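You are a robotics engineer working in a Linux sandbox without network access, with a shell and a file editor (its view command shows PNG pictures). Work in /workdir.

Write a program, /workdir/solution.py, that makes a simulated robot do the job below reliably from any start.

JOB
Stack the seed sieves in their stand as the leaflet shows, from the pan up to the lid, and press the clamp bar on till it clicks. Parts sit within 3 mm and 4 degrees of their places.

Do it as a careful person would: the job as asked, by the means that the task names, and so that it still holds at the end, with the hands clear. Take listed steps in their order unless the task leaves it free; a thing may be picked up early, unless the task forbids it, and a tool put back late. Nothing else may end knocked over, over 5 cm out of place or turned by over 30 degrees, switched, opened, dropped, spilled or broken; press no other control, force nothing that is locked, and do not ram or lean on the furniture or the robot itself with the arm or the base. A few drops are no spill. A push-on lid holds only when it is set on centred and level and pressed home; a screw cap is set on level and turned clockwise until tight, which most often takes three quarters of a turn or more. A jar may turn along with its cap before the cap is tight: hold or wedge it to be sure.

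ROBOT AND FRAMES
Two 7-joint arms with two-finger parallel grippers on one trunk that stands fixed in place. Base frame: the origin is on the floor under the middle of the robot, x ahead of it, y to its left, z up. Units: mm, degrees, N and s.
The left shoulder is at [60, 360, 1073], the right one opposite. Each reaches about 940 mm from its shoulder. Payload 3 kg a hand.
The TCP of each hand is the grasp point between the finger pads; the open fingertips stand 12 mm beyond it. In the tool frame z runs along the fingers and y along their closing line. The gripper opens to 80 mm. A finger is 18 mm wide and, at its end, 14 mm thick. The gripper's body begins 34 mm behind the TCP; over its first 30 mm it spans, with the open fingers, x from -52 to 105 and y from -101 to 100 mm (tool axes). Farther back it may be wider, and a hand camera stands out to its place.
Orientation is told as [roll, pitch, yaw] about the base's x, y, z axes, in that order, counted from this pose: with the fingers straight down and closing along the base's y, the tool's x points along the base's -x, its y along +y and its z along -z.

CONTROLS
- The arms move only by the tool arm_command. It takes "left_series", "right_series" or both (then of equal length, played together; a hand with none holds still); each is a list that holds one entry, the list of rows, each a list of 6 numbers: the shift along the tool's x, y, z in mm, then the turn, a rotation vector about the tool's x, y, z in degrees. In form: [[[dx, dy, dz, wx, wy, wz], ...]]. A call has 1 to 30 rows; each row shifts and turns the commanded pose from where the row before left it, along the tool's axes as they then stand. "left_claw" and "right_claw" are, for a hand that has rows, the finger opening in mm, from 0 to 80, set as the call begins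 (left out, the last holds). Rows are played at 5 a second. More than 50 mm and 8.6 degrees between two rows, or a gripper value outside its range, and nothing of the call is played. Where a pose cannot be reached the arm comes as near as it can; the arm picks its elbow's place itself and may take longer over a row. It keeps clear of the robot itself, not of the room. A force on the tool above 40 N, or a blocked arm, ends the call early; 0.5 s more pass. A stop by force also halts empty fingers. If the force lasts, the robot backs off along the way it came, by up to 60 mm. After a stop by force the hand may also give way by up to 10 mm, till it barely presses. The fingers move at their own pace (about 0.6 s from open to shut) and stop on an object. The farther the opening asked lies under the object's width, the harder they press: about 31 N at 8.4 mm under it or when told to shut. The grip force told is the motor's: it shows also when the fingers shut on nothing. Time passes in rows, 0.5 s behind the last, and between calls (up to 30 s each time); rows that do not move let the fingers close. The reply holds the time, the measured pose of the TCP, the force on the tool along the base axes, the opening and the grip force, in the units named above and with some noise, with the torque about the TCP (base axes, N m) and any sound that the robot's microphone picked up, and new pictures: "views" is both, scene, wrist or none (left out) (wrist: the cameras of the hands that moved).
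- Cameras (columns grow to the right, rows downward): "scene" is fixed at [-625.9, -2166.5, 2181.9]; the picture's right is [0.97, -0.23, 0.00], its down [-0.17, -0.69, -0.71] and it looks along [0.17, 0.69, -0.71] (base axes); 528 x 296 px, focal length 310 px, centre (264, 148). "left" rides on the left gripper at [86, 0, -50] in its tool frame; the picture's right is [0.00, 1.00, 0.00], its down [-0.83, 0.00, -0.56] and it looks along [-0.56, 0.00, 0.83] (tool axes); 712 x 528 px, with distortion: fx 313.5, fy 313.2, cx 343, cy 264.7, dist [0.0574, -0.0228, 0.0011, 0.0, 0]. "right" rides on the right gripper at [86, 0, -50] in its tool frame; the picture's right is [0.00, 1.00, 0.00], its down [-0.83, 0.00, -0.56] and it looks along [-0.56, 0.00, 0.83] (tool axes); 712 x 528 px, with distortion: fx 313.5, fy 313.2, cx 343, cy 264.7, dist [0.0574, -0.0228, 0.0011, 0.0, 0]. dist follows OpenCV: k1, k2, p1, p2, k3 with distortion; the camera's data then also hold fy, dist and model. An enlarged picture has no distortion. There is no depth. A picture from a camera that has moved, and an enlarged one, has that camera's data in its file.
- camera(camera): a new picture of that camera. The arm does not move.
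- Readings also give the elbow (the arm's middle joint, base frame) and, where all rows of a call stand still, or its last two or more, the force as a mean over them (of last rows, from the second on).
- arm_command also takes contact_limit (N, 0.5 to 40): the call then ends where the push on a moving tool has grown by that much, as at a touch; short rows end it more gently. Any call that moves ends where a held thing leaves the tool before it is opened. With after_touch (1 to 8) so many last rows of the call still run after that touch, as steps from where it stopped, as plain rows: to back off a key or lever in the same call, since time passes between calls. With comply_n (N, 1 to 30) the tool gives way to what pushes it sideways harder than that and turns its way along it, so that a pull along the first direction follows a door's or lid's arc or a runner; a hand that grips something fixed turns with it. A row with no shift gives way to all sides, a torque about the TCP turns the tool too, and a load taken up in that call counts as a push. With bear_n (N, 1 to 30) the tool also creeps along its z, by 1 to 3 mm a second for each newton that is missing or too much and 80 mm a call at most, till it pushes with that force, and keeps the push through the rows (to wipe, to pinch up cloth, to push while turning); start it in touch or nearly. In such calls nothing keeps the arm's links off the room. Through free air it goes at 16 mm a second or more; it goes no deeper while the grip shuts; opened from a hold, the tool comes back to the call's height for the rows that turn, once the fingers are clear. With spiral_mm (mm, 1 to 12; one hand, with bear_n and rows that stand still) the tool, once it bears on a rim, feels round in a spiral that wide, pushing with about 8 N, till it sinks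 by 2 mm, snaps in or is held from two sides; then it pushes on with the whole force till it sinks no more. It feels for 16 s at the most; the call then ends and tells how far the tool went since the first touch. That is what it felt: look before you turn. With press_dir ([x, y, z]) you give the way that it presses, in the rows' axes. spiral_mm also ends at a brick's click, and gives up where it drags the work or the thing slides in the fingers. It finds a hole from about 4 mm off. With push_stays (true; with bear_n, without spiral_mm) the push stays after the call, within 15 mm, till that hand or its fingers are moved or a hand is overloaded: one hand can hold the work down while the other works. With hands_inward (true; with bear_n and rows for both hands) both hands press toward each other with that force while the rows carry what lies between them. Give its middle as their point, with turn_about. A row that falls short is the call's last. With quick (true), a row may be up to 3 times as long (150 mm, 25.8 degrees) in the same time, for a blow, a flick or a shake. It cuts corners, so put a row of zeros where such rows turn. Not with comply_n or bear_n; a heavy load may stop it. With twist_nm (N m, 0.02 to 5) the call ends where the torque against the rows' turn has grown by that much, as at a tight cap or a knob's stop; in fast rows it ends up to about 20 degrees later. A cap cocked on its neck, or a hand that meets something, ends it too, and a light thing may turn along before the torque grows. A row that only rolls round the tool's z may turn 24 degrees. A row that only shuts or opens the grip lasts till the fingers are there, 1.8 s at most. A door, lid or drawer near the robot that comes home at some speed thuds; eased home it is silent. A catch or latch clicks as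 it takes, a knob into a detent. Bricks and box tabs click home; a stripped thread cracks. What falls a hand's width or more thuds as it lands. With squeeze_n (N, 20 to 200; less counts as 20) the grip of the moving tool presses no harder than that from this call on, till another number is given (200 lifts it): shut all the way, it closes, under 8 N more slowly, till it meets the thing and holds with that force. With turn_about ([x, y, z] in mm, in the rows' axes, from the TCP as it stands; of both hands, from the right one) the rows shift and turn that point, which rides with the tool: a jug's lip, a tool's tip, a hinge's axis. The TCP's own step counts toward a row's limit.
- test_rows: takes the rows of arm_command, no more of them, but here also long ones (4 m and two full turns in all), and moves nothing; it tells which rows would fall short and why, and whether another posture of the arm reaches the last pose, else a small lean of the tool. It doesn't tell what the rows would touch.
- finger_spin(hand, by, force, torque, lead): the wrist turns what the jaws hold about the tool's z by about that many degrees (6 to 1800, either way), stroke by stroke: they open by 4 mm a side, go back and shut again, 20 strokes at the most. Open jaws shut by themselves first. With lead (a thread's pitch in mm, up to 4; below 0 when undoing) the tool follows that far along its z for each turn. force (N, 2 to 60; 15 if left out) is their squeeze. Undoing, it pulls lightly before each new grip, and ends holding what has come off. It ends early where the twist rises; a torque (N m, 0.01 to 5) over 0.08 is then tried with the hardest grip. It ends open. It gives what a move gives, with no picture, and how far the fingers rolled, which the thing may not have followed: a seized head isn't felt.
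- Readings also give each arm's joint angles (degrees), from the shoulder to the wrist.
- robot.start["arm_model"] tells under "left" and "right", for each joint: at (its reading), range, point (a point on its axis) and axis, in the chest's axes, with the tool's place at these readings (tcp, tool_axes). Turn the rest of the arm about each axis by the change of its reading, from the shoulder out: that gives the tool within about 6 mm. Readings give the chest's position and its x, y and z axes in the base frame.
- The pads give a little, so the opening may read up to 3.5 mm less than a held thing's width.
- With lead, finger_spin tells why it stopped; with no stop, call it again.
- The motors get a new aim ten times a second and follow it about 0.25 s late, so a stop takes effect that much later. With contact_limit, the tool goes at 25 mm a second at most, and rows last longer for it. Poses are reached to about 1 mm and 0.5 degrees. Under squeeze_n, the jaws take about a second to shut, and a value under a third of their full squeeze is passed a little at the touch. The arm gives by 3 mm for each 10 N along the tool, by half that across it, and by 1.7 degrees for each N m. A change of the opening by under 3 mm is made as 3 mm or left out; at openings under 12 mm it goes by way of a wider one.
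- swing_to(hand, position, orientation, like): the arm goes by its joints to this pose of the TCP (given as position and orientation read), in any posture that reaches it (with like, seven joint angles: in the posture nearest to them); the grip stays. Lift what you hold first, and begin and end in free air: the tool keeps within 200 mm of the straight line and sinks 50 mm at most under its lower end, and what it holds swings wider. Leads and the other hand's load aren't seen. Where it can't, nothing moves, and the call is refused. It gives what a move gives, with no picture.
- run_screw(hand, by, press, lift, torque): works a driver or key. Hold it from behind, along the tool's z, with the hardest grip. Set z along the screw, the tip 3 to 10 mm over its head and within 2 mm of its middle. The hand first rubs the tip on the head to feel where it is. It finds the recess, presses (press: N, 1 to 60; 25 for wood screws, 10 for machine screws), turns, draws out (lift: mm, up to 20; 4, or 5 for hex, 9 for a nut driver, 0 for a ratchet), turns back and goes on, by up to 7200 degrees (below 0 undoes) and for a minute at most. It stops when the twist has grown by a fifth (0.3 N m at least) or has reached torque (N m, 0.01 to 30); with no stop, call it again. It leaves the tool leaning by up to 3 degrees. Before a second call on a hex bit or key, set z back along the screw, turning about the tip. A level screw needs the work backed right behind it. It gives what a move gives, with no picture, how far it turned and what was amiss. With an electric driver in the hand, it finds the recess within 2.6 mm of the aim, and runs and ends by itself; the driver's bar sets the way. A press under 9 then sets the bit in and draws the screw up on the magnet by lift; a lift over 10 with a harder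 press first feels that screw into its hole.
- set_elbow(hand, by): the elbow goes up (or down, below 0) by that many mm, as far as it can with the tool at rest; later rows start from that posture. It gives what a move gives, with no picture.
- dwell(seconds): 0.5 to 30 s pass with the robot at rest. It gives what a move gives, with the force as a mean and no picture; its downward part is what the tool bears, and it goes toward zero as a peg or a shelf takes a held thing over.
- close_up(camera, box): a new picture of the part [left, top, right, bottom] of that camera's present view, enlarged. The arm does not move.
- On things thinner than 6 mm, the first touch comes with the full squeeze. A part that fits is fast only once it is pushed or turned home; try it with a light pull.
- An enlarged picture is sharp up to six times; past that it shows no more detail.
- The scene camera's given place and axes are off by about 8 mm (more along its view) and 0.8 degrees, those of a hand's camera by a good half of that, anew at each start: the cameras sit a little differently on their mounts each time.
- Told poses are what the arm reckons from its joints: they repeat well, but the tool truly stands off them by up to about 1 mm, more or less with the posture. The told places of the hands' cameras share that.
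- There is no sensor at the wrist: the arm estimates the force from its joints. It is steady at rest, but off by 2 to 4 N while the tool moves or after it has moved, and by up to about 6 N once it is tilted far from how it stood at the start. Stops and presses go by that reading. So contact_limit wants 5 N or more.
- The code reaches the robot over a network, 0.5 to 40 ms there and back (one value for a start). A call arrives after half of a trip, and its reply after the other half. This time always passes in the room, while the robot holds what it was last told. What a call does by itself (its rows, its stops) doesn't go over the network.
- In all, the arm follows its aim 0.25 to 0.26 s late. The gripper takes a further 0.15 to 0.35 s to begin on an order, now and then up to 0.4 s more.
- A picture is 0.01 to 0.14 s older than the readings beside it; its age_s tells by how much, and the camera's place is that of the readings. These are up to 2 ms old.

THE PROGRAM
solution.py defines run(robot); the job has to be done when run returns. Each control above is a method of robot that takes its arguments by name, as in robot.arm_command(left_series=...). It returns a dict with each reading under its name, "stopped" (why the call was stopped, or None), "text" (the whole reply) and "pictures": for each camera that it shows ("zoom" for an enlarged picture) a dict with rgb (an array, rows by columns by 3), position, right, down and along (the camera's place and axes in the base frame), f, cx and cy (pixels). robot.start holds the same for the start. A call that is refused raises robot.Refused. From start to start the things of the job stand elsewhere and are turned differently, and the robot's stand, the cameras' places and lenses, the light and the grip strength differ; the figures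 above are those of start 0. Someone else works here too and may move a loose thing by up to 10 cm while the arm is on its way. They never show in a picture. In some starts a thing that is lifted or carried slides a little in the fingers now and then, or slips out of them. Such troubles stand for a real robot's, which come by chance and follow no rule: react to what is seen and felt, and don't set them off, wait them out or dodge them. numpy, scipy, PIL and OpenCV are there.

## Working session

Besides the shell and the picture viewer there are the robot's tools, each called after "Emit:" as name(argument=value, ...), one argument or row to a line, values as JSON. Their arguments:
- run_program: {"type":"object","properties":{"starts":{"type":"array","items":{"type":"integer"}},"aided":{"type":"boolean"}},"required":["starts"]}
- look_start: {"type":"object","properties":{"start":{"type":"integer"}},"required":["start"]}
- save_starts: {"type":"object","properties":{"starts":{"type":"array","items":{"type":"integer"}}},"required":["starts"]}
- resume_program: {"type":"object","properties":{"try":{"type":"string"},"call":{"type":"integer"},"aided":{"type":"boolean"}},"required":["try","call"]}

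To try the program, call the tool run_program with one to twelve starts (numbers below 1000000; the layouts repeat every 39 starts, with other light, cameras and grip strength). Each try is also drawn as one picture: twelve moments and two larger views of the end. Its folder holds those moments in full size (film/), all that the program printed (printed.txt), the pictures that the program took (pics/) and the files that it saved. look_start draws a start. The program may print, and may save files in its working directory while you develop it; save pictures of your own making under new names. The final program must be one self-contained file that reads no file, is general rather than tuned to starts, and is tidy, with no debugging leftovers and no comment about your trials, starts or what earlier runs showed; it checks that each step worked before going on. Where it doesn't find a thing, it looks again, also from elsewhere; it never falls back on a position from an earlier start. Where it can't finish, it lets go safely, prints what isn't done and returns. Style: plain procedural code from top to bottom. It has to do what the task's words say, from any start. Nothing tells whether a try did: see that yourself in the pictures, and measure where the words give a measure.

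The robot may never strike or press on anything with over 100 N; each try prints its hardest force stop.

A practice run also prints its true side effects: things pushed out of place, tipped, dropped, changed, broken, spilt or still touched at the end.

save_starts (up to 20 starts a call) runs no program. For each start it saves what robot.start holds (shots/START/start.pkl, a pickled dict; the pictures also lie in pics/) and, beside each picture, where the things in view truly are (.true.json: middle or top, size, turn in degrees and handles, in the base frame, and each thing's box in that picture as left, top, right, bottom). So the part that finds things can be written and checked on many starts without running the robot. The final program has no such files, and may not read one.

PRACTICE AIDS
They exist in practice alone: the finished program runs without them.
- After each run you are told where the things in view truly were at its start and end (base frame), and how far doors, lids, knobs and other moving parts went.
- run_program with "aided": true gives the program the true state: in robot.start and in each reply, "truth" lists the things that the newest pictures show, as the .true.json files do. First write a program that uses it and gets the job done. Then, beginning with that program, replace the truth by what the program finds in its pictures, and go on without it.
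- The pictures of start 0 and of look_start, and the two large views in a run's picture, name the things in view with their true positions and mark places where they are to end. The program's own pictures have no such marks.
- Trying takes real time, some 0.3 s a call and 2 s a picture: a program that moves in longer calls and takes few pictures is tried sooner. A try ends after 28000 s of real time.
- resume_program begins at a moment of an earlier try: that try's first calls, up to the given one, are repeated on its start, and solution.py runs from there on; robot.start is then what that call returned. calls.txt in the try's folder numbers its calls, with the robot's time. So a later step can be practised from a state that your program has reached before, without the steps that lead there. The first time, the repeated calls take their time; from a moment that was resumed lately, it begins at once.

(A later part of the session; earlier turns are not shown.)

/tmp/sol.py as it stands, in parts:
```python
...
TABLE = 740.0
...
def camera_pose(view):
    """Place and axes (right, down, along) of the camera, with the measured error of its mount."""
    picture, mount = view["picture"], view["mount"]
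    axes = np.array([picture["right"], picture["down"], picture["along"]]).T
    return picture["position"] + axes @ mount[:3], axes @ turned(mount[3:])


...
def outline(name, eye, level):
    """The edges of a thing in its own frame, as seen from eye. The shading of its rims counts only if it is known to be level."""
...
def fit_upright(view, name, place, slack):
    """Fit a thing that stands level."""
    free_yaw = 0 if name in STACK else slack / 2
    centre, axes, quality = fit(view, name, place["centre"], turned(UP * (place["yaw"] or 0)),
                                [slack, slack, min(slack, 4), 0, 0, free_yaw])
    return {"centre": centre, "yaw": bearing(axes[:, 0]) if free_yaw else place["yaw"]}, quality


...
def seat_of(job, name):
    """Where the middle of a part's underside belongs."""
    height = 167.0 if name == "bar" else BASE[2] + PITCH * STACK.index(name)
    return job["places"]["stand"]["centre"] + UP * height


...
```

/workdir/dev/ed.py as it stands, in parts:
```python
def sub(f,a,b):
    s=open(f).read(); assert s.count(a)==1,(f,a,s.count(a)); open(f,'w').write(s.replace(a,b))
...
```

```bash
cd /workdir && cat src/d_plan.py
```

```text
# ---------------------------------------------------------------- planning

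def shoulder(hand):
    return np.array([60.0, 360.0 * SIDE[hand], 1073.0])


def wrist_turn(hand, position, yaw):
    """How far the last joint stands from the middle of its range."""
    return wrap(yaw - bearing(position - shoulder(hand)) + 45 * SIDE[hand])


def seat_of(job, name):
    """Where the middle of a part's underside belongs."""
    height = 167.0 if name == "bar" else BASE[2] + PITCH * STACK.index(name)
    return job["places"]["stand"]["centre"] + UP * height


def obstacles(job, but=None):
    """Points on everything that stands on the table or in the stand."""
    def block(size, z, step):
        x, y = np.meshgrid(*[np.linspace(-side / 2, side / 2, int(side / step) + 2) for side in size[:2]])
        return np.column_stack([x.ravel(), y.ravel(), np.full(x.size, z)])

    ring, cloud = heading(np.arange(0.0, 360.0, 45.0)), [np.zeros((1, 3))]
    stacked = {name: {"centre": seat_of(job, name), "yaw": None} for name in job["seated"]}
    for name, place in {**job["places"], **stacked}.items():
        if name == "stand":
            points = [block(BASE, BASE[2], 10)] + [ring * (6 if z < 170 else 4) + [x, 0, z]
                                                   for x in (POST_OFFSET, -POST_OFFSET) for z in np.arange(POST_HEIGHT, 20, -16)]
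        elif name == "leaflet":
            points = [block((LEAFLET[0] + 12, 0), z, 10) + [0, side * (3 + LEAFLET[1] / 2 * (1 - z / LEAFLET[2])), 0]
                      for side in (1, -1) for z in np.linspace(0, LEAFLET[2], 16)]
        elif name == "bar":
            points = [block(BAR, BAR[2], 10)]
        else:
            points = [hull_points(name)[::3]]
            points = points if "axes" in place else [points[0][points[0][:, 2] > SPIGOT]]
        if name != but:
            cloud.append(place["centre"] + np.concatenate(points) @ axes_of(place).T)
    return np.unique(np.concatenate(cloud), axis=0)


def arm_shape(hand, position, axes, swivel):
    """Knuckle, wrist, elbow, the forearm's direction and the axes of the elbow's and the wrist's hinges.

    The elbow stands up, turned inward by swivel.
    """
    root, along_tool = shoulder(hand), axes[:, 2]
    knuckle = position - WRIST_BACK * along_tool
    forward = unit(knuckle - root)
    for _ in range(5 if swivel or along_tool[2] > -0.999 else 1):
        wrist_hinge = unit(cross(forward, along_tool))
        wrist = knuckle - WRIST_OFFSET * cross(along_tool, wrist_hinge)
        span, along = np.linalg.norm(wrist - root), unit(wrist - root)
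        elbow_hinge = turned(SIDE[hand] * swivel * along) @ unit(cross(UP, along))
        bend = np.degrees(np.arccos(min(1.0, (FOREARM ** 2 + span ** 2 - UPPER_ARM ** 2) / (2 * FOREARM * span))))
        forward = turned((bend + FOREARM_KINK) * elbow_hinge) @ along
    return knuckle, wrist, wrist - FOREARM * turned(bend * elbow_hinge) @ along, forward, elbow_hinge, wrist_hinge


def posture(hand, position, axes, swivel):
    """The seven joint angles for a pose."""
    _, wrist, elbow, forward, elbow_hinge, wrist_hinge = arm_shape(hand, position, axes, swivel)
    side, upper = SIDE[hand], turned(-UPPER_ARM_KINK * elbow_hinge) @ unit(elbow - shoulder(hand))
    ahead = unit(upper * [1, 1, 0]) * np.sign(upper[:2] @ (wrist - shoulder(hand))[:2])
    shoulder_hinge = cross(UP, ahead)
    return [-side * bearing(ahead), angle_about(shoulder_hinge, UP, upper), side * angle_about(upper, elbow_hinge, shoulder_hinge),
            angle_about(elbow_hinge, upper, forward), side * angle_about(forward, wrist_hinge, elbow_hinge),
            angle_about(wrist_hinge, forward, axes[:, 2]), wrap(side * angle_about(axes[:, 2], axes[:, 1], wrist_hinge) + 45) - 45]


def arm_room(hand, position, axes, swivel, cloud):
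    """The clearance of wrist, forearm and elbow, taken as rods. Nearness to the arm's limits counts likewise."""
    knuckle, wrist, elbow, forward, elbow_hinge, wrist_hinge = arm_shape(hand, position, axes, swivel)
    spans = [np.linalg.norm(wrist + UP * lift - shoulder(hand)) for lift in (0.0, TRANSIT - position[2])]
    high_elbow = arm_shape(hand, np.append(position[:2], CRUISE), axes, swivel)[2] if spans[0] < 450 else elbow
    spare = min(ELBOW_OUT - abs(high_elbow[1]), UPPER_ARM + FOREARM - max(spans), spans[0] - 270, 150 - abs(angle_about(forward, wrist_hinge, elbow_hinge)),
                152 - abs(wrap(SIDE[hand] * angle_about(axes[:, 2], axes[:, 1], wrist_hinge) + 45)))
    if spare < 0:
        return spare - 100
    inward = -SIDE[hand] * wrist_hinge
    rods = [(knuckle, wrist, 51), (wrist - 10 * inward, wrist + 80 * inward, 50), (wrist, wrist - 384 * forward, 54),
            (wrist + 80 * inward, wrist + 20 * inward - 220 * forward, 48), (elbow - 50 * elbow_hinge, elbow + 50 * elbow_hinge, 56)]
    least, tall = LEAST_ROOM + spare, cloud[cloud[:, 2] > wrist[2] - 130]
    for start, end, radius in rods:
        line = end - start
        nearest = start + np.clip((tall - start) @ line / (line @ line), 0, 1)[:, None] * line
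        least = min(least, np.min(np.linalg.norm(tall - nearest, axis=1), initial=min(start[2], end[2]) - TABLE) - radius)
    return least


def room(hand, position, yaw, pitch, opening, cloud):
    """The clearance of hand and arm in a stance, up to what is ample; far below 0 if the arm cannot take it."""
    axes, boxes = tool_axes(yaw, pitch), np.vstack([HAND, finger_boxes(opening)])
    local = (cloud - position) @ axes * [1, SIDE[hand], 1]
    local = local[np.all(np.abs(local - [29, 0, -88]) < np.array([81, 103, 100]) + AMPLE_ROOM, axis=1)]
    out = np.abs(local[:, None] - boxes[:, :3]) - boxes[:, 3:6]
    flat = np.linalg.norm(np.maximum(out[..., :2], 0), axis=-1) + np.minimum(out[..., :2].max(-1), 0) - boxes[:, 6]
    gaps = np.hypot(np.maximum(flat, 0), np.maximum(out[..., 2], 0)) + np.minimum(np.maximum(flat, out[..., 2]), 0)
    lowest = position[2] + HAND[:, :3] @ axes[2] - HAND[:, 3:6] @ np.abs(axes[2]) - HAND[:, 6] * abs(axes[2, 0])
    least = min(np.min(gaps, initial=AMPLE_ROOM), lowest.min() - TABLE)
    arm = -100.0
    for swivel in SWIVELS if least > -LEAST_ROOM else ():
        arm = max(arm, arm_room(hand, position, axes, swivel, cloud))
        if arm >= least or 500 < np.linalg.norm(position - shoulder(hand)) < 880:
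            break
    return min(least, arm)


def grip_on(name, place):
    """A lid that is not level is taken by its rim, like the pan."""
    return GRIPS["pan" if name == "lid" and "axes" in place else name]


def grip_point(name, centre, yaw, pitch):
    """A leaning hand grips a little higher and, to reach farther, short of a round part's middle."""
    short = 0.0 if name in ("lid", "bar") else np.clip(pitch / 2.5, -14, 14)
    return centre + UP * (GRIPS[name][0] + min(abs(pitch), 35) / 10) + heading(yaw) * short


def grip_room(name, hand, centre, yaw, pitch, cloud):
    return room(hand, grip_point(name, centre, yaw, pitch), yaw, pitch, GRIPS[name][2], cloud)


def ways_in(job, name):
    """The most upright ways for a hand to bring a part to its seat: (room, hand, yaw, pitch).

    A sieve is held so that the hand's camera sees its label.
    """
    stand = job["places"]["stand"]
    yaws = stand["yaw"] + np.arange(0.0, 360.0, 180.0 if name == "bar" else 3.0)
    if name in SIEVES:
        yaws = yaws[np.abs(wrap(yaws + 180 - stand["yaw"] - job["front"])) < 62]
    cloud = obstacles(job, but=name)
    for pitch in (0.0, 10.0, 20.0, 30.0):
        ways = [(grip_room(name, hand, seat_of(job, name), yaw, pitch, cloud), hand, yaw, pitch)
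                for hand in SIDE for yaw in yaws]
        ways = [way for way in ways if way[0] >= LEAST_ROOM]
        if ways:
            return ways
    return []


def direct_plan(job, name, place, ways, cloud, least):
    """The roomiest way to take a part from a place straight to its seat, or None."""
    plans = []
    for hand, pitch in {(way[1], way[3]) for way in ways}:
        own = sorted((way for way in ways if way[1] == hand), reverse=True)
        if name in SIEVES:
            turn = place["label"] - job["places"]["stand"]["yaw"] - job["front"]
            pairs = [(way, way[2] + turn) for way in own]
        else:
            yaws = place["yaw"] + np.array([0.0, 180.0]) if name == "bar" else np.arange(0.0, 360.0, 10.0)
            pairs = [(min(own, key=lambda way: abs(wrap(way[2] - yaw)) / 90 - way[0]), yaw) for yaw in yaws]
        for way, yaw in pairs:
            free = grip_room(name, hand, place["centre"], yaw, pitch, cloud)
            merit = min(free, way[0]) + (free + way[0]) / 10 + (hand == job["hand"]) - abs(wrap(way[2] - yaw)) / 400
            if free >= least:
                plans.append({"merit": merit, "hand": hand, "yaw": yaw, "pitch": pitch,
                              "point": grip_point(name, place["centre"], yaw, pitch), "put": way[2]})
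    return max(plans, key=lambda plan: plan["merit"], default=None)


def open_spots(job, name, cloud):
    """Spots of bare table before the robot with room for a part, the most open first."""
    free = cv2.distanceTransform((job["bare"] > 0.6).astype(np.uint8), cv2.DIST_L2, 5)[::10, ::10].ravel() * CELL
    spots = np.column_stack([GRID[::10, ::10].reshape(-1, 2), np.full(len(free), TABLE)])
    usable = (free > 40) & (np.abs(spots[:, 1]) < PARK[1])
    spots, free = spots[usable], free[usable]
    gap = np.array([np.hypot(*(cloud - spot)[:, :2].T).min() for spot in spots])
    reach = np.max([np.hypot(*(spots - shoulder(hand))[:, :2].T) for hand in SIDE], axis=0)
    order = np.argsort(np.maximum(reach, 700) / 5 - np.minimum(gap, 120) - np.minimum(free, 60))
    return [spots[k] for k in order if min(gap[k], free[k] + 10) > (90 if name == "bar" else 50)]


def moved_place(place, centre, turn):
    moved = {"centre": centre.copy(), "yaw": None if place["yaw"] is None else place["yaw"] + turn}
    if "label" in place:
        moved.update(label=place["label"] + turn, marks=np.roll(place["marks"], round(turn)))
    return moved


def takes(job, name, place, cloud, least, pitches=PITCHES):
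    """All grips on a part, the upright ones first: (merit, hand, yaw, pitch, centre). The bar may be taken off its middle."""
    yaws, centres = np.arange(0.0, 360.0, 4.0), [place["centre"]]
    if name == "bar":
        yaws = place["yaw"] + np.array([0.0, 180.0])
        centres += [place["centre"] + heading(place["yaw"]) * x for x in (20, -20, 40, -40, 60, -60)]
    for pitch, hand, yaw, centre in product(pitches, SIDE, yaws, centres):
        free = grip_room(name, hand, centre, yaw, pitch, cloud)
        if free >= least:
            yield (free - max(pitch, -2 * pitch) / 6 - np.linalg.norm(centre - place["centre"]) / 20 + (hand == job["hand"]) / 2
                   + heading(yaw) @ unit(shoulder(hand) - centre) / 4, hand, yaw, pitch, centre)


def hemmed_in(job, name):
    """Whether a part can be taken now, but no longer when those before it are on the stack."""
    then = dict(job, seated=PARTS[:PARTS.index(name)])
    later, now = [any(takes(job, name, job["places"][name], obstacles(state, but=name), 1.0)) for state in (then, job)]
    return now and not later


def staging_plan(job, name, place, ways, cloud, least):
    """A way to move a part to an open spot from which it can go straight to its seat, or None."""
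    found = max(takes(job, name, place, cloud, least), key=lambda take: take[0], default=None)
    if found is None:
        return None
    _, hand, take, pitch, centre = found
    plans, ways = [], sorted(ways, reverse=True)[:12]
    for spot in open_spots(job, name, cloud)[:150]:
        for turn in np.arange(-160.0, 161.0, 20.0) if abs(pitch) < 12 else np.arange(-40.0, 41.0, 20.0):
            free = grip_room(name, hand, spot + turned(UP * turn) @ (centre - place["centre"]), take + turn, pitch, cloud)
            after = free > 9 and direct_plan(job, name, moved_place(place, spot, turn), ways, cloud, 9)
            if after:
                plans.append({"merit": after["merit"] + free / 3 - abs(turn) / 100 - len(plans) / 20, "hand": hand, "yaw": take,
                              "pitch": pitch, "point": grip_point(name, centre, take, pitch), "put": take + turn, "spot": spot})
        if len(plans) > 12:
            break
    return max(plans, key=lambda plan: plan["merit"], default=None)


def righting_plan(job, name, place, cloud, least):
    """A way to take a part that is not level by its waist, turn it towards upright and lay it on an open spot, or None."""
    middle, opening, grips = place["centre"] + place["axes"] @ waist(name), grip_on(name, place)[2], []
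    for hand, yaw, pitch in product(SIDE, np.arange(0.0, 360.0, 4.0), PITCHES):
        tool = tool_axes(yaw, pitch)
        own = tool.T @ place["axes"]
        point = np.maximum(middle - 5 * tool[:, 2], [-np.inf, -np.inf, TABLE + (15 if name == "bar" else 23)])
        askew = abs(own[1, 0 if name == "bar" else 2])
        if askew < (0.1 if least > LEAST_ROOM else 0.4) and (free := room(hand, point, yaw, pitch, opening, cloud)) >= least:
            lean = np.clip(level_pitch(own[:, 2]), min(PITCHES), max(PITCHES))
            merit = free - abs(level_pitch(own[:, 2]) - lean) / 3 - (abs(pitch) + abs(lean)) / 8 - 50 * askew
            grips.append((merit, hand, yaw, pitch, point, lean))
    spots = open_spots(job, name, cloud)[:40]
    for _, hand, yaw, pitch, point, lean in sorted(grips, key=lambda grip: -grip[0])[:20]:
        for spot, turn in product(spots, (0, 30, -30, 60, -60, 90, -90, 135, -135, 180)):
            carried = tool_axes(yaw + turn, lean) @ tool_axes(yaw, pitch).T
            rest = resting(name, spot, carried @ place["axes"]) + carried @ (point - place["centre"])
            if room(hand, rest + UP * 2, yaw + turn, lean, opening, cloud) > LEAST_ROOM and rest[2] > TABLE + 14:
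                return {"hand": hand, "yaw": yaw, "pitch": pitch, "point": point, "rest": (rest, yaw + turn, lean)}
    return None


def push_point(face, way, yaw, pitch):
    """Where the TCP stands when the shut fingertips, just above the table, touch the middle of a face."""
    corners = np.array([(x, y, 12) for x in (9, -9) for y in (14, -14)]) @ tool_axes(yaw, pitch).T
    leading = np.average(corners, axis=0, weights=np.exp(2 * corners @ way))
    return face - leading * [1, 1, 0] + UP * (3.5 - corners[:, 2].min())


def shove_plan(job, place, cloud, least):
    """The first push on the shortest way to slide the bar to where a hand can take it, or None."""
    from_edge, low = inland(job["bare"]), cloud[cloud[:, 2] < TABLE + 30]
    steps = 10 * heading(place["yaw"] + np.arange(0.0, 360.0, 90.0))
    yaws = place["yaw"] + np.arange(0.0, 360.0, 15.0 if least > LEAST_ROOM else 5.0)
    pushers = [[{"hand": hand, "yaw": yaw, "pitch": pitch,
                 "point": push_point(steps[k - 1] * aside / 10 - step * BAR[k % 2] / 20, step / 10, yaw, pitch)}
                for aside, pitch, hand, yaw in product((0.0, 6.0, -6.0), (0.0, 12.0, 24.0), SIDE, yaws)]
               for k, step in enumerate(steps)]

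    def leeway(centre):
        out = np.abs((low - centre) @ turned(UP * place["yaw"]))[:, :2] - np.array(BAR[:2]) / 2
        column, row = ((centre[:2] - GRID[0, 0]) / CELL).astype(int)
        return min(out.max(1).min(), from_edge[row, column] - 35)

    def push_room(pusher, centre):
        return room(pusher["hand"], centre + pusher["point"], pusher["yaw"], pusher["pitch"], 0.0, cloud)

    queue, seen = [(0, [])], set()
    while queue and queue[0][0] < 50:
        cost, path = heapq.heappop(queue)
        centre = place["centre"] + steps[path].sum(0)
        if tuple(centre.round()) in seen or leeway(centre) < min(5, leeway(place["centre"])):
            continue
        if path and not any(min(push_room(pusher, centre), push_room(pusher, centre - 2 * steps[path[-1]])) >= least
                            for pusher in pushers[path[-1]]):
            continue
        seen.add(tuple(centre.round()))
        if path and any(takes(job, "bar", dict(place, centre=centre), cloud, 3 * LEAST_ROOM, (0.0, 20.0, 35.0))):
            break
        for k in range(4):
            heapq.heappush(queue, (cost + 1 + 6 * (path[-1:] != [k]), path + [k]))
    else:
        return None
    step, count = steps[path[0]], min(10, len(list(takewhile(lambda k: k == path[0], path))))
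    kept = np.minimum.accumulate([[push_room(pusher, place["centre"] + step * k) for pusher in pushers[path[0]]]
                                  for k in range(-1, count + 1)])
    kept = kept[kept.max(1) >= least]
    pusher = pushers[path[0]][np.argmax(kept[-1])]
    touch = place["centre"] + pusher["point"]
    return dict(pusher, point=touch - 0.8 * step, end=touch + step * (len(kept) - 2))


def plan_for(job, name):
    """The next move for a part, with a wide margin if there is a way, else with a narrow one."""
    place, ways, cloud = job["places"][name], ways_in(job, name), obstacles(job, but=name)
    for least in (2 * LEAST_ROOM, LEAST_ROOM, 1.0, -2.0) if ways else ():
        if "axes" in place:
            plan = righting_plan(job, name, place, cloud, least)
        else:
            plan = (name == PARTS[len(job["seated"])] and direct_plan(job, name, place, ways, cloud, least)
                    or staging_plan(job, name, place, ways, cloud, least)
                    or name == "bar" and shove_plan(job, place, cloud, least))
        if plan:
            return dict(plan, opening=0.0 if "end" in plan else grip_on(name, place)[2])
    raise RuntimeError("no hand can get at it")
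```

```bash
cd /workdir && cat src/e_act.py; cat dev/build.sh dev/debug.py dev/ed.py
```

```text
# ---------------------------------------------------------------- moving

def stance(job, hand):
    """Position, yaw and pitch of a hand."""
    position, axes = tool_pose(job["now"], hand)
    yaw = bearing(axes[:, 1]) - 90
    return position, yaw, np.degrees(np.arcsin(-axes[:, 2] @ heading(yaw)))


def rows_to(job, hand, goal, step):
    """Rows along a straight line to a stance; the wrist turns the way round that its range allows."""
    first, last = [np.array([*position, wrist_turn(hand, position, yaw), pitch])
                   for position, yaw, pitch in (stance(job, hand), goal)]
    for count in range(int(np.linalg.norm((last - first)[:3]) / step) + 1, 1000):
        poses = [tool_pose(job["now"], hand)]
        poses += [(at[:3], tool_axes(at[3] - wrist_turn(hand, at[:3], 0.0), at[4]))
                  for at in np.linspace(first, last, count + 1)[1:]]
        rows = np.array([[*(end - start) @ axes, *Rotation.from_matrix(axes.T @ after).as_rotvec(degrees=True)]
                         for (start, axes), (end, after) in zip(poses, poses[1:])])
        if np.linalg.norm(rows[:, 3:], axis=1).max() < 8.3:
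            return rows.tolist()


def heed(job, reply):
    """Keep a reply, and tell whether the move was stopped. Raises RuntimeError if the held part is gone."""
    job["now"] = reply
    if job["held"] and reply[job["hand"] + "_gripper_width"] < GRIPS[job["held"]["name"]][1] - 8:
        job["held"] = None
        raise RuntimeError("it slipped out of the fingers")
    return bool(reply["stopped"])


def move(job, hand, position, yaw, pitch, step=25.0, **options):
    """Go along a straight line to a stance, and tell whether the move was stopped."""
    rows = rows_to(job, hand, (position, yaw, pitch), step)
    return any(heed(job, job["robot"].arm_command(**{hand + "_series": [rows[first:first + 30]]}, **options))
               for first in range(0, len(rows), 30))


def set_jaws(job, hand, opening):
    if abs(job["now"][hand + "_gripper_width"] - opening) > 2:
        heed(job, job["robot"].arm_command(**{hand + "_series": [[[0.0] * 6]], hand + "_claw": opening}))
    return job["now"][hand + "_gripper_width"]


def settle(job, hand, position, yaw, pitch, within=0.7, **options):
    """Go to a stance that is close by, and make up for what the arm falls short."""
    for _ in range(4):
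        at, now_yaw, now_pitch = stance(job, hand)
        if max(np.linalg.norm(at - position), abs(wrap(now_yaw - yaw)), abs(now_pitch - pitch)) < within:
            return
        move(job, hand, position, yaw, pitch, step=15.0, **options)
    if np.linalg.norm(stance(job, hand)[0] - position) > within + 3:
        raise RuntimeError("the hand did not get there")


def feel_to(job, hand, position, yaw, pitch):
    """Go among the things on the table, slowly, so that an unexpected touch stops the hand."""
    for limit in (9.0, 12.0):
        if not move(job, hand, position, yaw, pitch, step=45.0, contact_limit=limit):
            return
    raise RuntimeError("something is in the hand's way")


def rise(job, hand, height):
    position, yaw, pitch = stance(job, hand)
    if position[2] < height - 10:
        move(job, hand, np.append(position[:2], height), yaw, pitch)


def swing(job, hand, position, yaw, pitch, swivel=0.0):
    """Go high over the table to a stance, or as far out towards it as is easy, ending with the elbow up.

    If the robot finds no way, the hand first goes upright at a middling reach.
    """
    rise(job, hand, CRUISE)
    axes = tool_axes(yaw, pitch)
    out = (position - WRIST_BACK * axes[:, 2] - shoulder(hand)) * [1, 1, 0]
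    position = position - out + unit(out) * min(np.linalg.norm(out), 740.0)
    easy = np.append((shoulder(hand) + unit(out) * 560)[:2], position[2])
    for detour in ([(easy, *stance(job, hand)[1:]), (easy, yaw, 0.0)], [(position, yaw, pitch)]):
        try:
            reply = job["robot"].swing_to(hand=hand, position=position.tolist(), orientation=[0.0, float(pitch), float(wrap(yaw))],
                                          like=np.array(posture(hand, position, axes, swivel)).tolist())
        except job["robot"].Refused:
            reply = None
        if heed(job, reply) if reply else any(move(job, hand, *goal) for goal in detour):
            raise RuntimeError("something is in the arm's way")
        if reply:
            return


def park(job, hand):
    spot = PARK * [1, SIDE[hand], 1]
    if np.linalg.norm(stance(job, hand)[0] - spot) > 20:
        swing(job, hand, spot, -90.0 * SIDE[hand], 0.0)


def change_to(job, hand):
    """Work with one hand, and keep the other out of its way."""
    park(job, "right" if hand == "left" else "left")
    job["hand"] = hand


def travel(job, hand, position, yaw, pitch):
    """Go over everything on the table to a stance above a position."""
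    change_to(job, hand)
    at, now_yaw, now_pitch = stance(job, hand)
    if max(np.linalg.norm((at - position)[:2]), abs(wrap(now_yaw - yaw)), abs(now_pitch - pitch)) > 4:
        cloud = obstacles(job)
        swivel = max(SWIVELS, key=lambda swivel: min(arm_room(hand, position, tool_axes(yaw, pitch), swivel, cloud), 2 * LEAST_ROOM))
        swing(job, hand, np.append(position[:2], CRUISE), yaw, pitch, swivel)
        settle(job, hand, np.append(position[:2], TRANSIT), yaw, pitch, within=2.0)


# ---------------------------------------------------------------- looking

def look(job, hand):
    return make_view({**job["now"], **job["robot"].camera(camera=hand)}, hand, job["mounts"][hand])


def note_label(place, marks):
    place["marks"] = place.get("marks", 0) / 4 + marks
    place["label"], place["sharpness"] = label_of(place["marks"])


def survey(job):
    """Find the stand, the leaflet and the parts that are still to be stacked.

    If one is missing, more places are looked from. If it stays so, or lies on the stand, its spot is marked as doubtful.
    """
    loose = [name for name in PARTS if name not in job["seated"]]
    views = []
    for outlooks in (OUTLOOKS, MORE_OUTLOOKS):
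        for hand in sorted(SIDE, key=lambda hand: hand != job["hand"]):
            change_to(job, hand)
            for (x, y, z), yaw, pitch in outlooks:
                swing(job, hand, np.array([x, y * SIDE[hand], z], float), yaw * SIDE[hand], pitch)
                set_jaws(job, hand, 80.0)
                views.append(look(job, hand))
        if not job["sights"]:
            locate(views, job["mounts"], [], STACK, 12)
        places, sights = locate(views, job["mounts"], job["sights"], loose + ["stand"], 5)
        if len(places) > len(loose):
            break
    job["sights"] += sights
    if "stand" not in places:
        raise RuntimeError("the stand is not to be seen")
    for name in loose:
        if name not in places or np.linalg.norm(places[name]["centre"] - places["stand"]["centre"]) < 2 * RADIUS:
            places[name] = dict(search(views, name)[0], doubtful=True)
    for name in set(SIEVES) & set(loose):
        note_label(places[name], sum(wall_marks(view, name, places[name]["centre"], np.eye(3)) for view in views))
    places["leaflet"] = find_leaflet(views)
    job.update(places=places, bare=bare_table(views), surveyed=True)


def refine(job, view, name, slack):
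    """Correct the place of a level part, and the camera's mount, by a close view."""
    place = job["places"][name]
    fitted, quality = fit_upright(view, name, place, slack)
    if quality < 0.4 or np.linalg.norm((fitted["centre"] - place["centre"])[:2]) > MOVED:
        raise RuntimeError("it is not where it was")
    job["sights"].append(sight_of(view, place, fitted))
    adjust(job["mounts"], job["sights"])
    fitted = fit_upright(view, name, fitted, 3)[0]
    job["places"][name] = place = dict(place, centre=np.append(fitted["centre"][:2], place["centre"][2]), yaw=fitted["yaw"])
    if name in SIEVES:
        note_label(place, wall_marks(view, name, fitted["centre"], np.eye(3)))


def inspect(job, hand, name):
    """Look down on a loose part and find how it lies, since it may have been moved or have fallen."""
    place, cloud = job["places"][name], obstacles(job, but=name) - UP * TABLE
    views = place.get("views", [])[-2:] + [look(job, hand)]
    under = (np.hypot(*(cloud - place["centre"])[:, :2].T) < RADIUS + 5) & (cloud[:, 2] < 30)
    centre, axes, merit = fit_any_way(views, name, place, np.max(cloud[under, 2], initial=0))
    if merit < 0.45:
        raise RuntimeError("it is not where it was")
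    if not is_level(axes):
        job["places"][name] = {"centre": centre, "yaw": bearing(axes[:, 0]) if name == "bar" else None, "axes": axes, "views": views}
        return
    centre[2] = centre[2] if centre[2] > TABLE + 7 else TABLE
    if "axes" in place or np.linalg.norm(centre - place["centre"]) > MOVED:
        job["places"][name] = {"centre": centre, "yaw": bearing(axes[:, 0]) if name == "bar" else None}
    refine(job, views[-1], name, 8)


def look_at_held(job, hand):
    """Measure how the part sits in the fingers, where it may have slid. Gives the view, with that part blanked out."""
    view, held = look(job, hand), job["held"]
    name, (position, tool) = held["name"], tool_pose(job["now"], hand)
    slack = [1.5, 1.5, 2, 0, 2 if name in SIEVES else 0.5, 0]
    fits = [fit(view, name, position + tool @ (held["centre"] + UP * slide), tool @ held["axes"], slack) for slide in (0, 4, 8, 12, -4)]
    centre, axes, quality = fits[np.argmax([found[2] - 0.02 * k for k, found in enumerate(fits)])]
    held["seen"] = quality > 0.35
    if held["seen"]:
        held.update(centre=(centre - position) @ tool, axes=tool.T @ axes)
        if name in SIEVES:
            note_label(held, wall_marks(view, name, centre, axes))
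    blank_out(view, name, position + tool @ held["centre"], tool @ held["axes"])
    return view


def check_stand(job, view):
    """Make sure that the stand is where it was, and let the view add to what is known of it."""
    stand = job["places"]["stand"]
    fitted, quality = fit_upright(view, "base" if job["seated"] else "stand", stand, 6)
    if quality < 0.4 or np.linalg.norm((fitted["centre"] - stand["centre"])[:2]) > MOVED:
        raise RuntimeError("the stand is not where it was")
    job["sights"].append(sight_of(view, stand, fitted))
    adjust(job["mounts"], job["sights"])


def seat_in(job, view, name):
    """A part's seat on the stand's axis, as a view shows it."""
    seat = seat_of(job, name)
    fitted, quality = fit_upright(view, "base" if job["seated"] else "stand", job["places"]["stand"], 4)
    return np.append(fitted["centre"][:2], seat[2]) if quality > 0.5 else seat


def aim_for(job, view, name):
    """Where to seat a part: in the one below, and as near to the stand's axis as the play between them allows."""
    seat = seat_in(job, view, name)
    if name in SIEVES[1:] + ["lid"]:
        fitted, quality = fit_upright(view, job["seated"][-1], {"centre": seat - UP * PITCH, "yaw": None}, 3)
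        off = (fitted["centre"] - seat) * [1, 1, 0]
        if quality > 0.55:
            seat += off * ramp(PLAY / np.linalg.norm(off), 1.0, 0.0)
    return seat


def look_at_stack(job, hand, name):
    """Find a part that lies on the stack. Gives its place, or None, and whether that is right."""
    view, stand = look(job, hand), job["places"]["stand"]
    seat, level = seat_in(job, view, name), axes_of(stand)
    fits = [fit(view, "footed pan" if name == "pan" else name, seat, level, [3, 3, 3, 3, 3, 0])]
    if fits[0][2] < 0.7:
        fits += [fit(view, name, seat + UP * 4, turned(8 * heading(way)) @ level, [4, 4, 4, 8, 8, 0]) for way in np.arange(0.0, 360.0, 60.0)]
    centre, axes, quality = max(fits, key=lambda found: found[2] + 0.1 * (found is fits[0]))
    if quality < 0.55:
        return None, False
    place = {"centre": centre, "yaw": stand["yaw"] if name == "bar" else None}
    allowed = 2.6 + job["moves"].count(name) / 5
    right = np.linalg.norm((centre - seat)[:2]) < allowed and centre[2] - seat[2] < 3 and is_level(axes, 4.0)
    if name in SIEVES:
        note_label(place, np.roll(wall_marks(view, name, centre, axes), round(stand["yaw"])))
        right &= abs(wrap(place["label"] - stand["yaw"] - job["front"])) < allowed
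    elif name == "lid":
        far_rim = heading(bearing(seat - camera_pose(view)[0]) + np.arange(-60.0, 61.0, 3.0))
        covered = seat + UP * SPIGOT + far_rim[:, None] * np.arange(RADIUS - 4, RADIUS + 1)[:, None]
        right &= sample(view["maps"][SIEVES[-1]], project(view, covered)).max(1).mean() < 0.1
    return place, right


# ---------------------------------------------------------------- handling

def hover(job, hand, point, yaw, pitch, opening):
    """Bring the open hand to where it looks down on a point."""
    travel(job, hand, point, yaw, pitch)
    set_jaws(job, hand, opening)
    feel_to(job, hand, point + UP * LOOK_HEIGHT, yaw, pitch)


def reach_down(job, plan):
    hand, point, yaw, pitch = plan["hand"], plan["point"], plan["yaw"], plan["pitch"]
    travel(job, hand, point, yaw, pitch)
    set_jaws(job, hand, plan["opening"])
    feel_to(job, hand, point + UP * 25, yaw, pitch)
    settle(job, hand, point + UP * 25, yaw, pitch, within=1.2)
    feel_to(job, hand, point, yaw, pitch)


def approach(job, name):
    """Bring the fingers to a loose part, planning anew until a close look bears the plan out. Gives the plan."""
    plan = None
    for _ in range(5):
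        last, plan = plan, plan_for(job, name)
        if last and last["hand"] == plan["hand"] and abs(wrap(last["yaw"] - plan["yaw"])) + abs(last["pitch"] - plan["pitch"]) < 20:
            break
        hover(job, plan["hand"], plan["point"], plan["yaw"], plan["pitch"], plan["opening"])
        inspect(job, plan["hand"], name)
    reach_down(job, plan)
    if "put" in plan:
        refine(job, look(job, plan["hand"]), name, 4)
    return plan


def shove(job, plan):
    """Slide a part over the table with the shut fingertips."""
    hand, yaw, pitch = plan["hand"], plan["yaw"], plan["pitch"]
    move(job, hand, plan["end"], yaw, pitch, contact_limit=14.0)
    move(job, hand, stance(job, hand)[0] - 4 * unit(plan["end"] - plan["point"]), yaw, pitch)


def grip(job, hand, name):
    """Close the fingers on a part that lies between them."""
    place = job["places"].pop(name)
    _, width, opening = grip_on(name, place)
    if abs(set_jaws(job, hand, 0.0) - width) > 4:
        set_jaws(job, hand, opening)
        raise RuntimeError("the fingers did not close on it")
    (position, tool), yaw = tool_pose(job["now"], hand), stance(job, hand)[1]
    job["held"] = {"name": name, "centre": (place["centre"] - position) @ tool * [1, 0, 1],
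                   "axes": tool.T @ turned(UP * yaw), "from": stance(job, hand), "opening": opening}
    if "marks" in place:
        note_label(job["held"], np.roll(place["marks"], -round(yaw)))


def level_stance(held, centre, yaw):
    """The stance in which the held part is level, with its underside at centre."""
    pitch = level_pitch(held["axes"][:, 2])
    return centre - tool_axes(yaw, pitch) @ held["centre"], yaw, pitch


def touch_down(job, hand, position, yaw, pitch):
    """Lower the held part till it rests. Gives how far above the position the hand then stands."""
    for _ in range(2):
        move(job, hand, position - UP * 4, yaw, pitch, step=1.5, contact_limit=6.0)
        left = stance(job, hand)[0][2] - position[2]
        if left < 2 or job["now"][hand + "_ft_force"][2] > 4:
            break
    return left


def let_go(job, hand):
    opening, job["held"] = job["held"]["opening"], None
    set_jaws(job, hand, opening)
    rise(job, hand, stance(job, hand)[0][2] + LOOK_HEIGHT)


def set_down(job, hand, position, yaw, pitch):
    """Carry the held part to a stance at which it rests, and let go of it."""
    travel(job, hand, position, yaw, pitch)
    move(job, hand, position + UP * 18, yaw, pitch, step=45.0, contact_limit=9.0)
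    touch_down(job, hand, position, yaw, pitch)
    let_go(job, hand)


def line_up(job, hand, name, gap):
    """Hold the part level at a gap over its seat, going by views that show both. Gives the seat and the yaw."""
    held, stand = job["held"], job["places"]["stand"]
    seat, yaw = seat_of(job, name), stance(job, hand)[1]
    feel_to(job, hand, *level_stance(held, seat + UP * (gap + 8), yaw))
    for _ in range(3):
        seat = aim_for(job, look_at_held(job, hand), name)
        if not held["seen"]:
            raise RuntimeError("it has shifted in the fingers")
        if name in SIEVES:
            yaw = stand["yaw"] + job["front"] - held["label"]
        elif name == "bar":
            yaw += wrap(2 * (stand["yaw"] - yaw)) / 2
        if room(hand, *level_stance(held, seat, yaw), GRIPS[name][2], obstacles(job, but=name)) < -1:
            raise RuntimeError("the hand has no room to seat it")
        goal, (position, now_yaw, now_pitch) = level_stance(held, seat + UP * gap, yaw), stance(job, hand)
        settle(job, hand, *goal, contact_limit=9.0)
        if max(np.linalg.norm((goal[0] - position)[:2]), abs(wrap(now_yaw - yaw)) / 2, abs(now_pitch - goal[2]) / 2) < 2.5:
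            break
    return seat, yaw


def nest(job, hand, name):
    """Lower the held part into the one below; if it will not go in, that one is to be looked at again."""
    for shift in (0.0, 2.0, -2.0):
        seat, yaw = line_up(job, hand, name, SPIGOT + 4)
        if touch_down(job, hand, *level_stance(job["held"], seat + heading(yaw) * shift, yaw)) < SPIGOT / 2:
            return
    del job["seated"][-1:]
    raise RuntimeError("it does not go in")


def clamp(job, hand):
    """Lower the bar on to the pins and press it until it clicks."""
    for shift in (0.0, 1.0, -1.0):
        seat, yaw = line_up(job, hand, "bar", 21)
        if touch_down(job, hand, *level_stance(job["held"], seat + heading(yaw) * shift + UP * 4, yaw)) < 8:
            position, yaw, pitch = stance(job, hand)
            move(job, hand, position - UP * 22, yaw, pitch, step=0.8, contact_limit=32.0)
            if "snap" in str(job["now"].get("heard")):
                job["seated"].append("bar")
                return
    raise RuntimeError("it does not click")


def carry_out(job, name, plan):
    """With the fingers at a part: push it, set it upright, move it to an open spot, or seat it."""
    hand = plan["hand"]
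    job["surveyed"] = "put" in plan
    if "end" in plan:
        shove(job, plan)
        return
    grip(job, hand, name)
    held = job["held"]
    if "rest" in plan:
        set_down(job, hand, *plan["rest"])
    elif "spot" in plan:
        set_down(job, hand, *level_stance(held, plan["spot"], plan["put"]))
        job["places"][name] = {"centre": plan["spot"].copy(), "yaw": plan["put"] if name == "bar" else None}
        if name in SIEVES:
            note_label(job["places"][name], np.roll(held["marks"], round(plan["put"])))
    else:
        travel(job, hand, *level_stance(held, seat_of(job, name), plan["put"]))
        check_stand(job, look_at_held(job, hand))
        if name == "bar":
            clamp(job, hand)
        else:
            nest(job, hand, name)
        let_go(job, hand)


def review(job, name):
    """Look for a part on top of the stack, and tell whether it is there. It then counts as seated, or its place is noted."""
    hand = job["hand"]
    if np.linalg.norm(stance(job, hand)[0] - seat_of(job, name) - UP * (GRIPS[name][0] + LOOK_HEIGHT)) > 25:
        ways = ways_in(job, name)
        if not ways:
            raise RuntimeError("no hand can get at its seat")
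        _, hand, yaw, pitch = max(ways)
        hover(job, hand, grip_point(name, seat_of(job, name), yaw, pitch), yaw, pitch, GRIPS[name][2])
    place, right = look_at_stack(job, hand, name)
    if right:
        job["seated"].append(name)
        job["places"].pop(name, None)
    elif place:
        job["places"][name] = place
    return place is not None


def choose_front(job):
    """The long side of the stand to which most labels can be turned in one go."""
    def merit(front):
        trial = dict(job, front=front)
        ways = {name: ways_in(trial, name) for name in SIEVES if name in job["places"]}
        return sum(5 * bool(own) + bool(direct_plan(trial, name, job["places"][name], own, obstacles(job, but=name), 2 * LEAST_ROOM))
                   for name, own in ways.items())

    return max((90.0, -90.0), key=merit)


def next_move(job):
    """Do the next thing that the part in turn needs, unless a later one has to be moved out of the stack's way first."""
    if not job["surveyed"]:
        survey(job)
    job["front"] = job["front"] or choose_front(job)
    found = [name for name in PARTS if name in job["places"] and "doubtful" not in job["places"][name]]
    early = (name for name in found if job["moves"].count(name) < MOVES_EACH / 3 and hemmed_in(job, name))
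    name = job["moves"][-1] = next(early, job["moves"][-1])
    if name in found or not review(job, name):
        if name not in job["places"]:
            raise RuntimeError("it is not to be seen")
        carry_out(job, name, approach(job, name))
    elif name not in job["seated"]:
        plan = plan_for(job, name)
        reach_down(job, plan)
        carry_out(job, name, plan)


def clear_hands(job):
    if job["held"]:
        set_down(job, job["hand"], *job["held"]["from"])
    for hand in sorted(SIDE, key=lambda hand: hand != job["hand"]):
        park(job, hand)


def run(robot):
    job = {"robot": robot, "now": robot.start, "hand": "left", "held": None, "seated": [], "front": None, "moves": [],
           "places": {}, "surveyed": False, "mounts": {hand: np.zeros(6) for hand in SIDE}, "sights": []}
    for hand in SIDE:
        rise(job, hand, CRUISE + 60)
    while len(job["seated"]) < len(PARTS) and job["moves"].count(PARTS[len(job["seated"])]) < MOVES_EACH:
        job["moves"].append(PARTS[len(job["seated"])])
        try:
            if job["held"]:
                set_down(job, job["hand"], *job["held"]["from"])
            next_move(job)
        except (RuntimeError, robot.Refused) as trouble:
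            print(f"{job['moves'][-1]}: {trouble}")
            job["surveyed"] = False
    for _ in range(3):
        try:
            clear_hands(job)
            break
        except (RuntimeError, robot.Refused) as trouble:
            print(f"clearing the hands: {trouble}")
    left = PARTS[len(job["seated"]):]
    print("Not in place: " + ", ".join(left) if left else "The sieves are stacked and the bar has clicked home.")
#!/bin/bash
cd /workdir; cat src/a_head.py src/b_vision.py src/c_fit.py src/d_plan.py src/e_act.py > solution.py
[ "$1" = final ] || cat dev/debug.py >> solution.py
python3 -c "import solution" && wc -l solution.py


# ======== development appendix
import pickle as _pk, time as _time, traceback as _tb
_D = {'f': None, 'job': None, 'T': {}, 'views': []}
_N = {'seed pan': 'pan', 'sieve lid': 'lid', 'clamp bar': 'bar', 'sieve stand': 'stand', 'leaflet': 'leaflet', **{c + ' sieve': c for c in SIEVES}}
_PRE = lambda clock: {}
def _fmt(v):
    if isinstance(v, np.ndarray): return '[' + ' '.join(f'{x:.1f}' for x in v.ravel()[:9]) + ']'
    if isinstance(v, (float, np.floating)): return f'{v:.2f}'
    if isinstance(v, dict): return '{' + ' '.join(f'{k}={_fmt(x)}' for k, x in v.items() if k not in ('marks', 'axes', 'from', 'views')) + '}'
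    if isinstance(v, (list, tuple)): return '(' + ' '.join(_fmt(x) for x in v) + ')'
    return str(v)
def _log(*a):
    t = _D['job']['now'].get('clock', 0) if _D['job'] else 0
    _D['f'].write(f'{t:6.1f} ' + ' '.join(_fmt(x) for x in a) + '\n'); _D['f'].flush()
class _Robot:
    def __init__(s, r): s.r = r; s.start = r.start; s.Refused = r.Refused; s.n = 0
    def __getattr__(s, k):
        def call(**kw):
            s.n += 1
            try: rep = getattr(s.r, k)(**kw)
            except s.Refused as e: _log('REFUSED', k, e); raise
            for t in rep.get('truth') or []:
                if t['name'] in _N: _D['T'][_N[t['name']]] = t
            if k == 'arm_command':
                h = 'left' if 'left_series' in kw else 'right'
                o = {a: b for a, b in kw.items() if 'series' not in a}
                _log(f'      #{s.n}', h[0], len(kw[h + '_series'][0]), o if o else '', '->', np.array(rep[h + '_position']), np.array(rep[h + '_orientation']), 'F', np.array(rep[h + '_ft_force']), 'w', rep[h + '_gripper_width'], (rep['stopped'] or '')[:90], rep.get('heard') or '', 'elbow', np.round(rep[h + '_elbow']).astype(int).tolist())
            elif k == 'swing_to':
                h = kw['hand']; _log(f'      #{s.n} swing', h[0], '->', np.array(rep[h + '_position']), np.array(rep[h + '_orientation']), 'J', np.round(rep[h + '_joint angles']).astype(int).tolist(), 'w', rep[h + '_gripper_width'], (rep['stopped'] or '')[:90], rep.get('heard') or '', 'elbow', np.round(rep[h + '_elbow']).astype(int).tolist())
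            elif k == 'camera':
                h = kw['camera']; now = {**_D['job']['now'], **rep}
                pic = dict(rep['pictures'][h]); pic['rgb'] = cv2.imencode('.jpg', pic['rgb'], [cv2.IMWRITE_JPEG_QUALITY, 97, cv2.IMWRITE_JPEG_SAMPLING_FACTOR, cv2.IMWRITE_JPEG_SAMPLING_FACTOR_444])[1]
                with open('views.pkl', 'ab') as f:
                    _pk.dump(dict(n=s.n, hand=h, reading={**{a: b for a, b in now.items() if a.startswith(h)}, 'pictures': {h: pic}}, mount=_D['job']['mounts'][h].copy(), truth=rep.get('truth'),
                              held=_D['job']['held'], places={a: {c: d for c, d in b.items() if c != 'views'} for a, b in _D['job']['places'].items()}, seated=_D['job']['seated'], by=[x.name for x in _tb.extract_stack()[:-2] if x.name != 'outer'][-2:]), f)
                _log(f'      #{s.n} picture', h)
            return rep
        return call
def _err(name, centre):
    t = _D['T'].get('stand' if name == 'base' else name)
    return '' if t is None else 'err' + _fmt(np.array([centre[0] - t['centre'][0], centre[1] - t['centre'][1], centre[2] - t['foot_top_z'][0]])) + f" true yaw {t['yaw']} tilt {t['tilt']}"
def _wrap(name, after):
    inner = globals()[name]
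    def outer(*a, **k):
        t0 = _time.process_time()
        if a and isinstance(a[0], dict) and 'robot' in a[0] and _D['job'] is None: _D['job'] = a[0]; a[0].update(_PRE(a[0]['now']['clock']))
        try: r = inner(*a, **k)
        except RuntimeError as e: _log('!!', name, e); raise
        if after: after(r, _time.process_time() - t0, *a, **k)
        return r
    globals()[name] = outer
def _after_survey(r, dt, job):
    _log('survey', dt, job['mounts'])
    for n, p in job['places'].items(): _log('   ', n, p, _err(n, p['centre']))
    _pk.dump({k: v for k, v in job.items() if k in ('places', 'bare', 'hand', 'seated', 'front')}, open(f"survey{int(job['now']['clock'])}.pkl", 'wb'))
def _after_fit(r, dt, view, name, centre, axes, slack):
    if not any(x.name in ('locate', '<listcomp>', 'fit_any_way') for x in _tb.extract_stack()):
        _log('   fit', name, r[0], 'moved', r[0] - centre, 'yaw', bearing(r[1][:, 0]), 'tilt', np.degrees(r[1][:2, 2]), 'q', r[2], _err(name, r[0]))
_wrap('rise', None)
_wrap('survey', _after_survey); _wrap('fit', _after_fit)
_wrap('plan_for', lambda r, dt, job, name: _log('PLAN', name, r, dt))
_wrap('note_label', lambda r, dt, place, marks: _log('   label', place['label'], 'sharp', f"{place['sharpness']:.3f}", 'this', label_of(marks)))
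_wrap('refine', lambda r, dt, job, view, name, slack: _log('refine', name, job['places'][name], job['mounts'][view['hand']]))
_wrap('fit_any_way', lambda r, dt, views, name, place, raised: _log('ANY' if is_level(r[1]) else 'TIPPED', name, r[0], 'up', r[1][:, 2] * 10, 'merit', r[2], 'raised', raised, len(views), _err(name, r[0])))
_wrap('touch_down', lambda r, dt, *a: _log('touch_down left', r))
_wrap('look_at_held', lambda r, dt, job, hand: _log('   held', job['held'], _err(job['held']['name'], tool_pose(job['now'], hand)[0] + tool_pose(job['now'], hand)[1] @ job['held']['centre'])))
_wrap('look_at_stack', lambda r, dt, job, hand, name: _log('SEATED' if r[1] else '!! not seated', name, r[0]))
_wrap('choose_front', lambda r, dt, job: _log('front', r, dt))
_wrap('next_move', None); _wrap('set_down', None); _wrap('aim_for', lambda r, dt, job, view, name: _log('   aim', r, _err('stand', r), 'consensus', _err('stand', job['places']['stand']['centre'])))
_run = run
def run(robot):
    _D['f'] = open('log.txt', 'w')
    try: _run(_Robot(robot))
    except Exception: _log(_tb.format_exc()); raise
    _log('END')
def sub(f,a,b):
    s=open(f).read(); assert s.count(a)==1,(f,a,s.count(a)); open(f,'w').write(s.replace(a,b))
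def between(f,a,b,new):
    s=open(f).read(); i=s.index(a); j=s.index(b,i) if b else len(s); open(f,'w').write(s[:i]+new+s[j:])
A,B,C,D,E=['/workdir/src/'+x+'.py' for x in 'a_head b_vision c_fit d_plan e_act'.split()]
```

```bash
cd /workdir && PYTHONPATH=dev python3 - <<'EOF'
from ed import *
sub(E,'''    """A part's seat on the stand's axis, as a view shows it."""
    seat = seat_of(job, name)
    fitted, quality = fit_upright(view, "base" if job["seated"] else "stand", job["places"]["stand"], 4)
    return np.append(fitted["centre"][:2], seat[2]) if quality > 0.5 else seat
''','''    """A part's seat on the stand's axis, as a view shows it. The table's height tells the distance better than the outline."""
    seat = seat_of(job, name)
    fitted, quality = fit_upright(view, "base" if job["seated"] else "stand", job["places"]["stand"], 4)
    ray = fitted["centre"] - camera_pose(view)[0]
    foot = fitted["centre"] + 0.7 * ray * (TABLE - fitted["centre"][2]) / ray[2]
    return np.append(foot[:2], seat[2]) if quality > 0.5 else seat
''')
EOF
dev/build.sh; (time python3 dev/t_any.py 014 015 016 018) 2>&1 | tail -20
```

```text
1381 solution.py
    015_start96 593 red off=12.19 90 est=90.77 m=1.00 z=30.12 err=0.32 second=0.85 st=83.05
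    015_start96 626 red off=12.10 90 est=90.49 m=1.00 z=29.74 err=0.35 second=0.88 st=83.66
    016_start109 51 pan off=1.22 19 est=18.97 m=0.89 z=6.30 err=3.57 second=0.53 st=0.00
    016_start109 72 pan off=1.21 19 est=19.23 m=0.91 z=6.09 err=3.49 second=0.53 st=0.00
    016_start109 93 pan off=1.02 19 est=19.67 m=0.89 z=6.10 err=3.08 second=0.54 st=128.66
    016_start109 114 pan off=1.17 19 est=19.23 m=0.90 z=6.03 err=2.64 second=0.53 st=128.98
    016_start109 135 pan off=1.06 19 est=18.88 m=0.88 z=6.03 err=2.76 second=0.52 st=0.00
    016_start109 156 pan off=1.05 19 est=19.43 m=0.89 z=5.88 err=2.53 second=0.54 st=175.45
    016_start109 177 pan off=0.98 19 est=19.51 m=0.90 z=6.09 err=2.54 second=0.52 st=0.00
    016_start109 198 pan off=1.05 19 est=18.99 m=0.89 z=6.08 err=2.12 second=0.52 st=175.62
    016_start109 219 pan off=0.77 19 est=19.41 m=0.88 z=5.91 err=2.27 second=0.54 st=0.00
    016_start109 240 pan off=0.90 19 est=14.93 m=0.87 z=7.06 err=0.27 second=0.53 st=0.00
    016_start109 261 pan off=0.78 19 est=19.20 m=0.89 z=6.13 err=1.77 second=0.55 st=0.00
    016_start109 282 pan off=0.92 19 est=14.89 m=0.88 z=7.19 err=0.16 second=0.51 st=175.48
    016_start109 303 pan off=0.75 19 est=19.58 m=0.88 z=5.54 err=1.82 second=0.54 st=175.97
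[0.03 0.04 0.08 0.09 0.09 0.1  0.1  0.25 1.13]

real	0m38.687s
user	1m8.862s
sys	0m5.886s
```

```bash
cd /workdir && cat dev/judge.py; cat dev/t_plan.py
```

```text
"""Summary of the logs of a batch."""
import sys,glob,re
for d in sorted(sum([glob.glob(f'/workdir/runs/{p}*') for p in sys.argv[1:]],[])):
    try: L=open(d+'/log.txt').read().split('\n')
    except OSError: continue
    print(d.split('/')[-1], L[-2][:12])
    for i,l in enumerate(L):
        if re.search(r'!! (next_move|set_down|not seated)|TIPPED|blocked|REFUSED|passed its limit|Error|thud|fall',l) or (re.search('PLAN .*(end=|None)',l)): print('    ',re.sub(r' elbow.*','',l)[:200])
import sys,time; sys.path.insert(0,'/workdir/dev')
from data import *
S=load(); np.set_printoptions(precision=0,suppress=True,linewidth=200)
def mkjob(s,jitter=None):
    T=layout(s)
    P={k:dict(centre=np.array(t['centre'][:2]+[740.]),yaw=t['yaw'] if k in('bar','stand','leaflet') else None) for k,t in T.items()}
    for k in S.SIEVES:
        if k in P: P[k].update(label=T[k]['yaw']-90,marks=np.zeros(360))
    xy=np.array([p['centre'][:2] for k,p in P.items() if k!='leaflet']); lo,hi=xy.min(0)-[45,150],xy.max(0)+[200,45]
    job=dict(places=P,front=90,seated=[],hand='right',bare=((S.GRID>lo)&(S.GRID<hi)).all(-1)*1.)
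    if 'leaflet' in P:
        d=(S.GRID-P['leaflet']['centre'][:2])@S.turned(S.UP*P['leaflet']['yaw'])[:2,:2]; job['bare'][(abs(d)<[210,97]).all(-1)]=0
    return job
def simulate(job,only=None):
    P=job['places']; o=[]
    early=[n for n in S.PARTS if n in P and S.hemmed_in(job,n)]
    for i,n in enumerate(early+S.PARTS):
        if n not in P: o.append(n+'?'); job['seated'].append(n); continue
        r=n[:3]
        for k in range(6 if not only or n in only else 0):
            try: p=S.plan_for(job,n)
            except RuntimeError: r+=' NONE'; break
            job['hand']=p['hand']
            if 'end' in p:
                d=p['end']-p['point']; L=np.linalg.norm(d)-8; fr=min(S.room(p['hand'],p['point']+d*t,p['yaw'],p['pitch'],0,S.obstacles(job,n)) for t in np.linspace(0,1,12))
                r+=f" shove({p['hand'][0]}{fr:.0f} p{p['pitch']:.0f} y{S.wrap(p['yaw']-S.bearing(d)):.0f} to{S.bearing(d):.0f} d{L:.0f})"; P[n]=S.moved_place(P[n],P[n]['centre']+S.unit(d)*L,0); continue
            fr=min(14,S.room(p['hand'],p['point'],p['yaw'],p['pitch'],S.GRIPS[n][2],S.obstacles(job,n))); off=np.hypot(*(p['point']-P[n]['centre'])[:2])
            r+=f" {p['hand'][0]}{fr:.0f}"+(f"p{p['pitch']:.0f}" if p['pitch'] else '')+(f'o{off:.0f}' if off>15 else '')
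            if 'spot' not in p: r+=f"/{S.grip_room(n,p['hand'],S.seat_of(job,n),p['put'],p['pitch'],S.obstacles(job,n)):.0f}"; break
            P[n]=S.moved_place(P[n],p['spot'],p['put']-p['yaw'])
            if i<len(early): break
        if i<len(early): o.append('EARLY '+r); continue
        job['seated'].append(n)
        P[n]=dict(centre=S.seat_of(job,n),yaw=P['stand']['yaw'] if n=='bar' else None)
        if not only or n in only: o.append(r)
    return '|'.join(o)
if __name__=='__main__':
    only=[a for a in sys.argv[1:] if not a.isdigit()]
    for s in [int(a) for a in sys.argv[1:] if a.isdigit()] or range(39):
        t0=time.time(); print(s,simulate(mkjob(s),only),round(time.time()-t0),flush=True)
```

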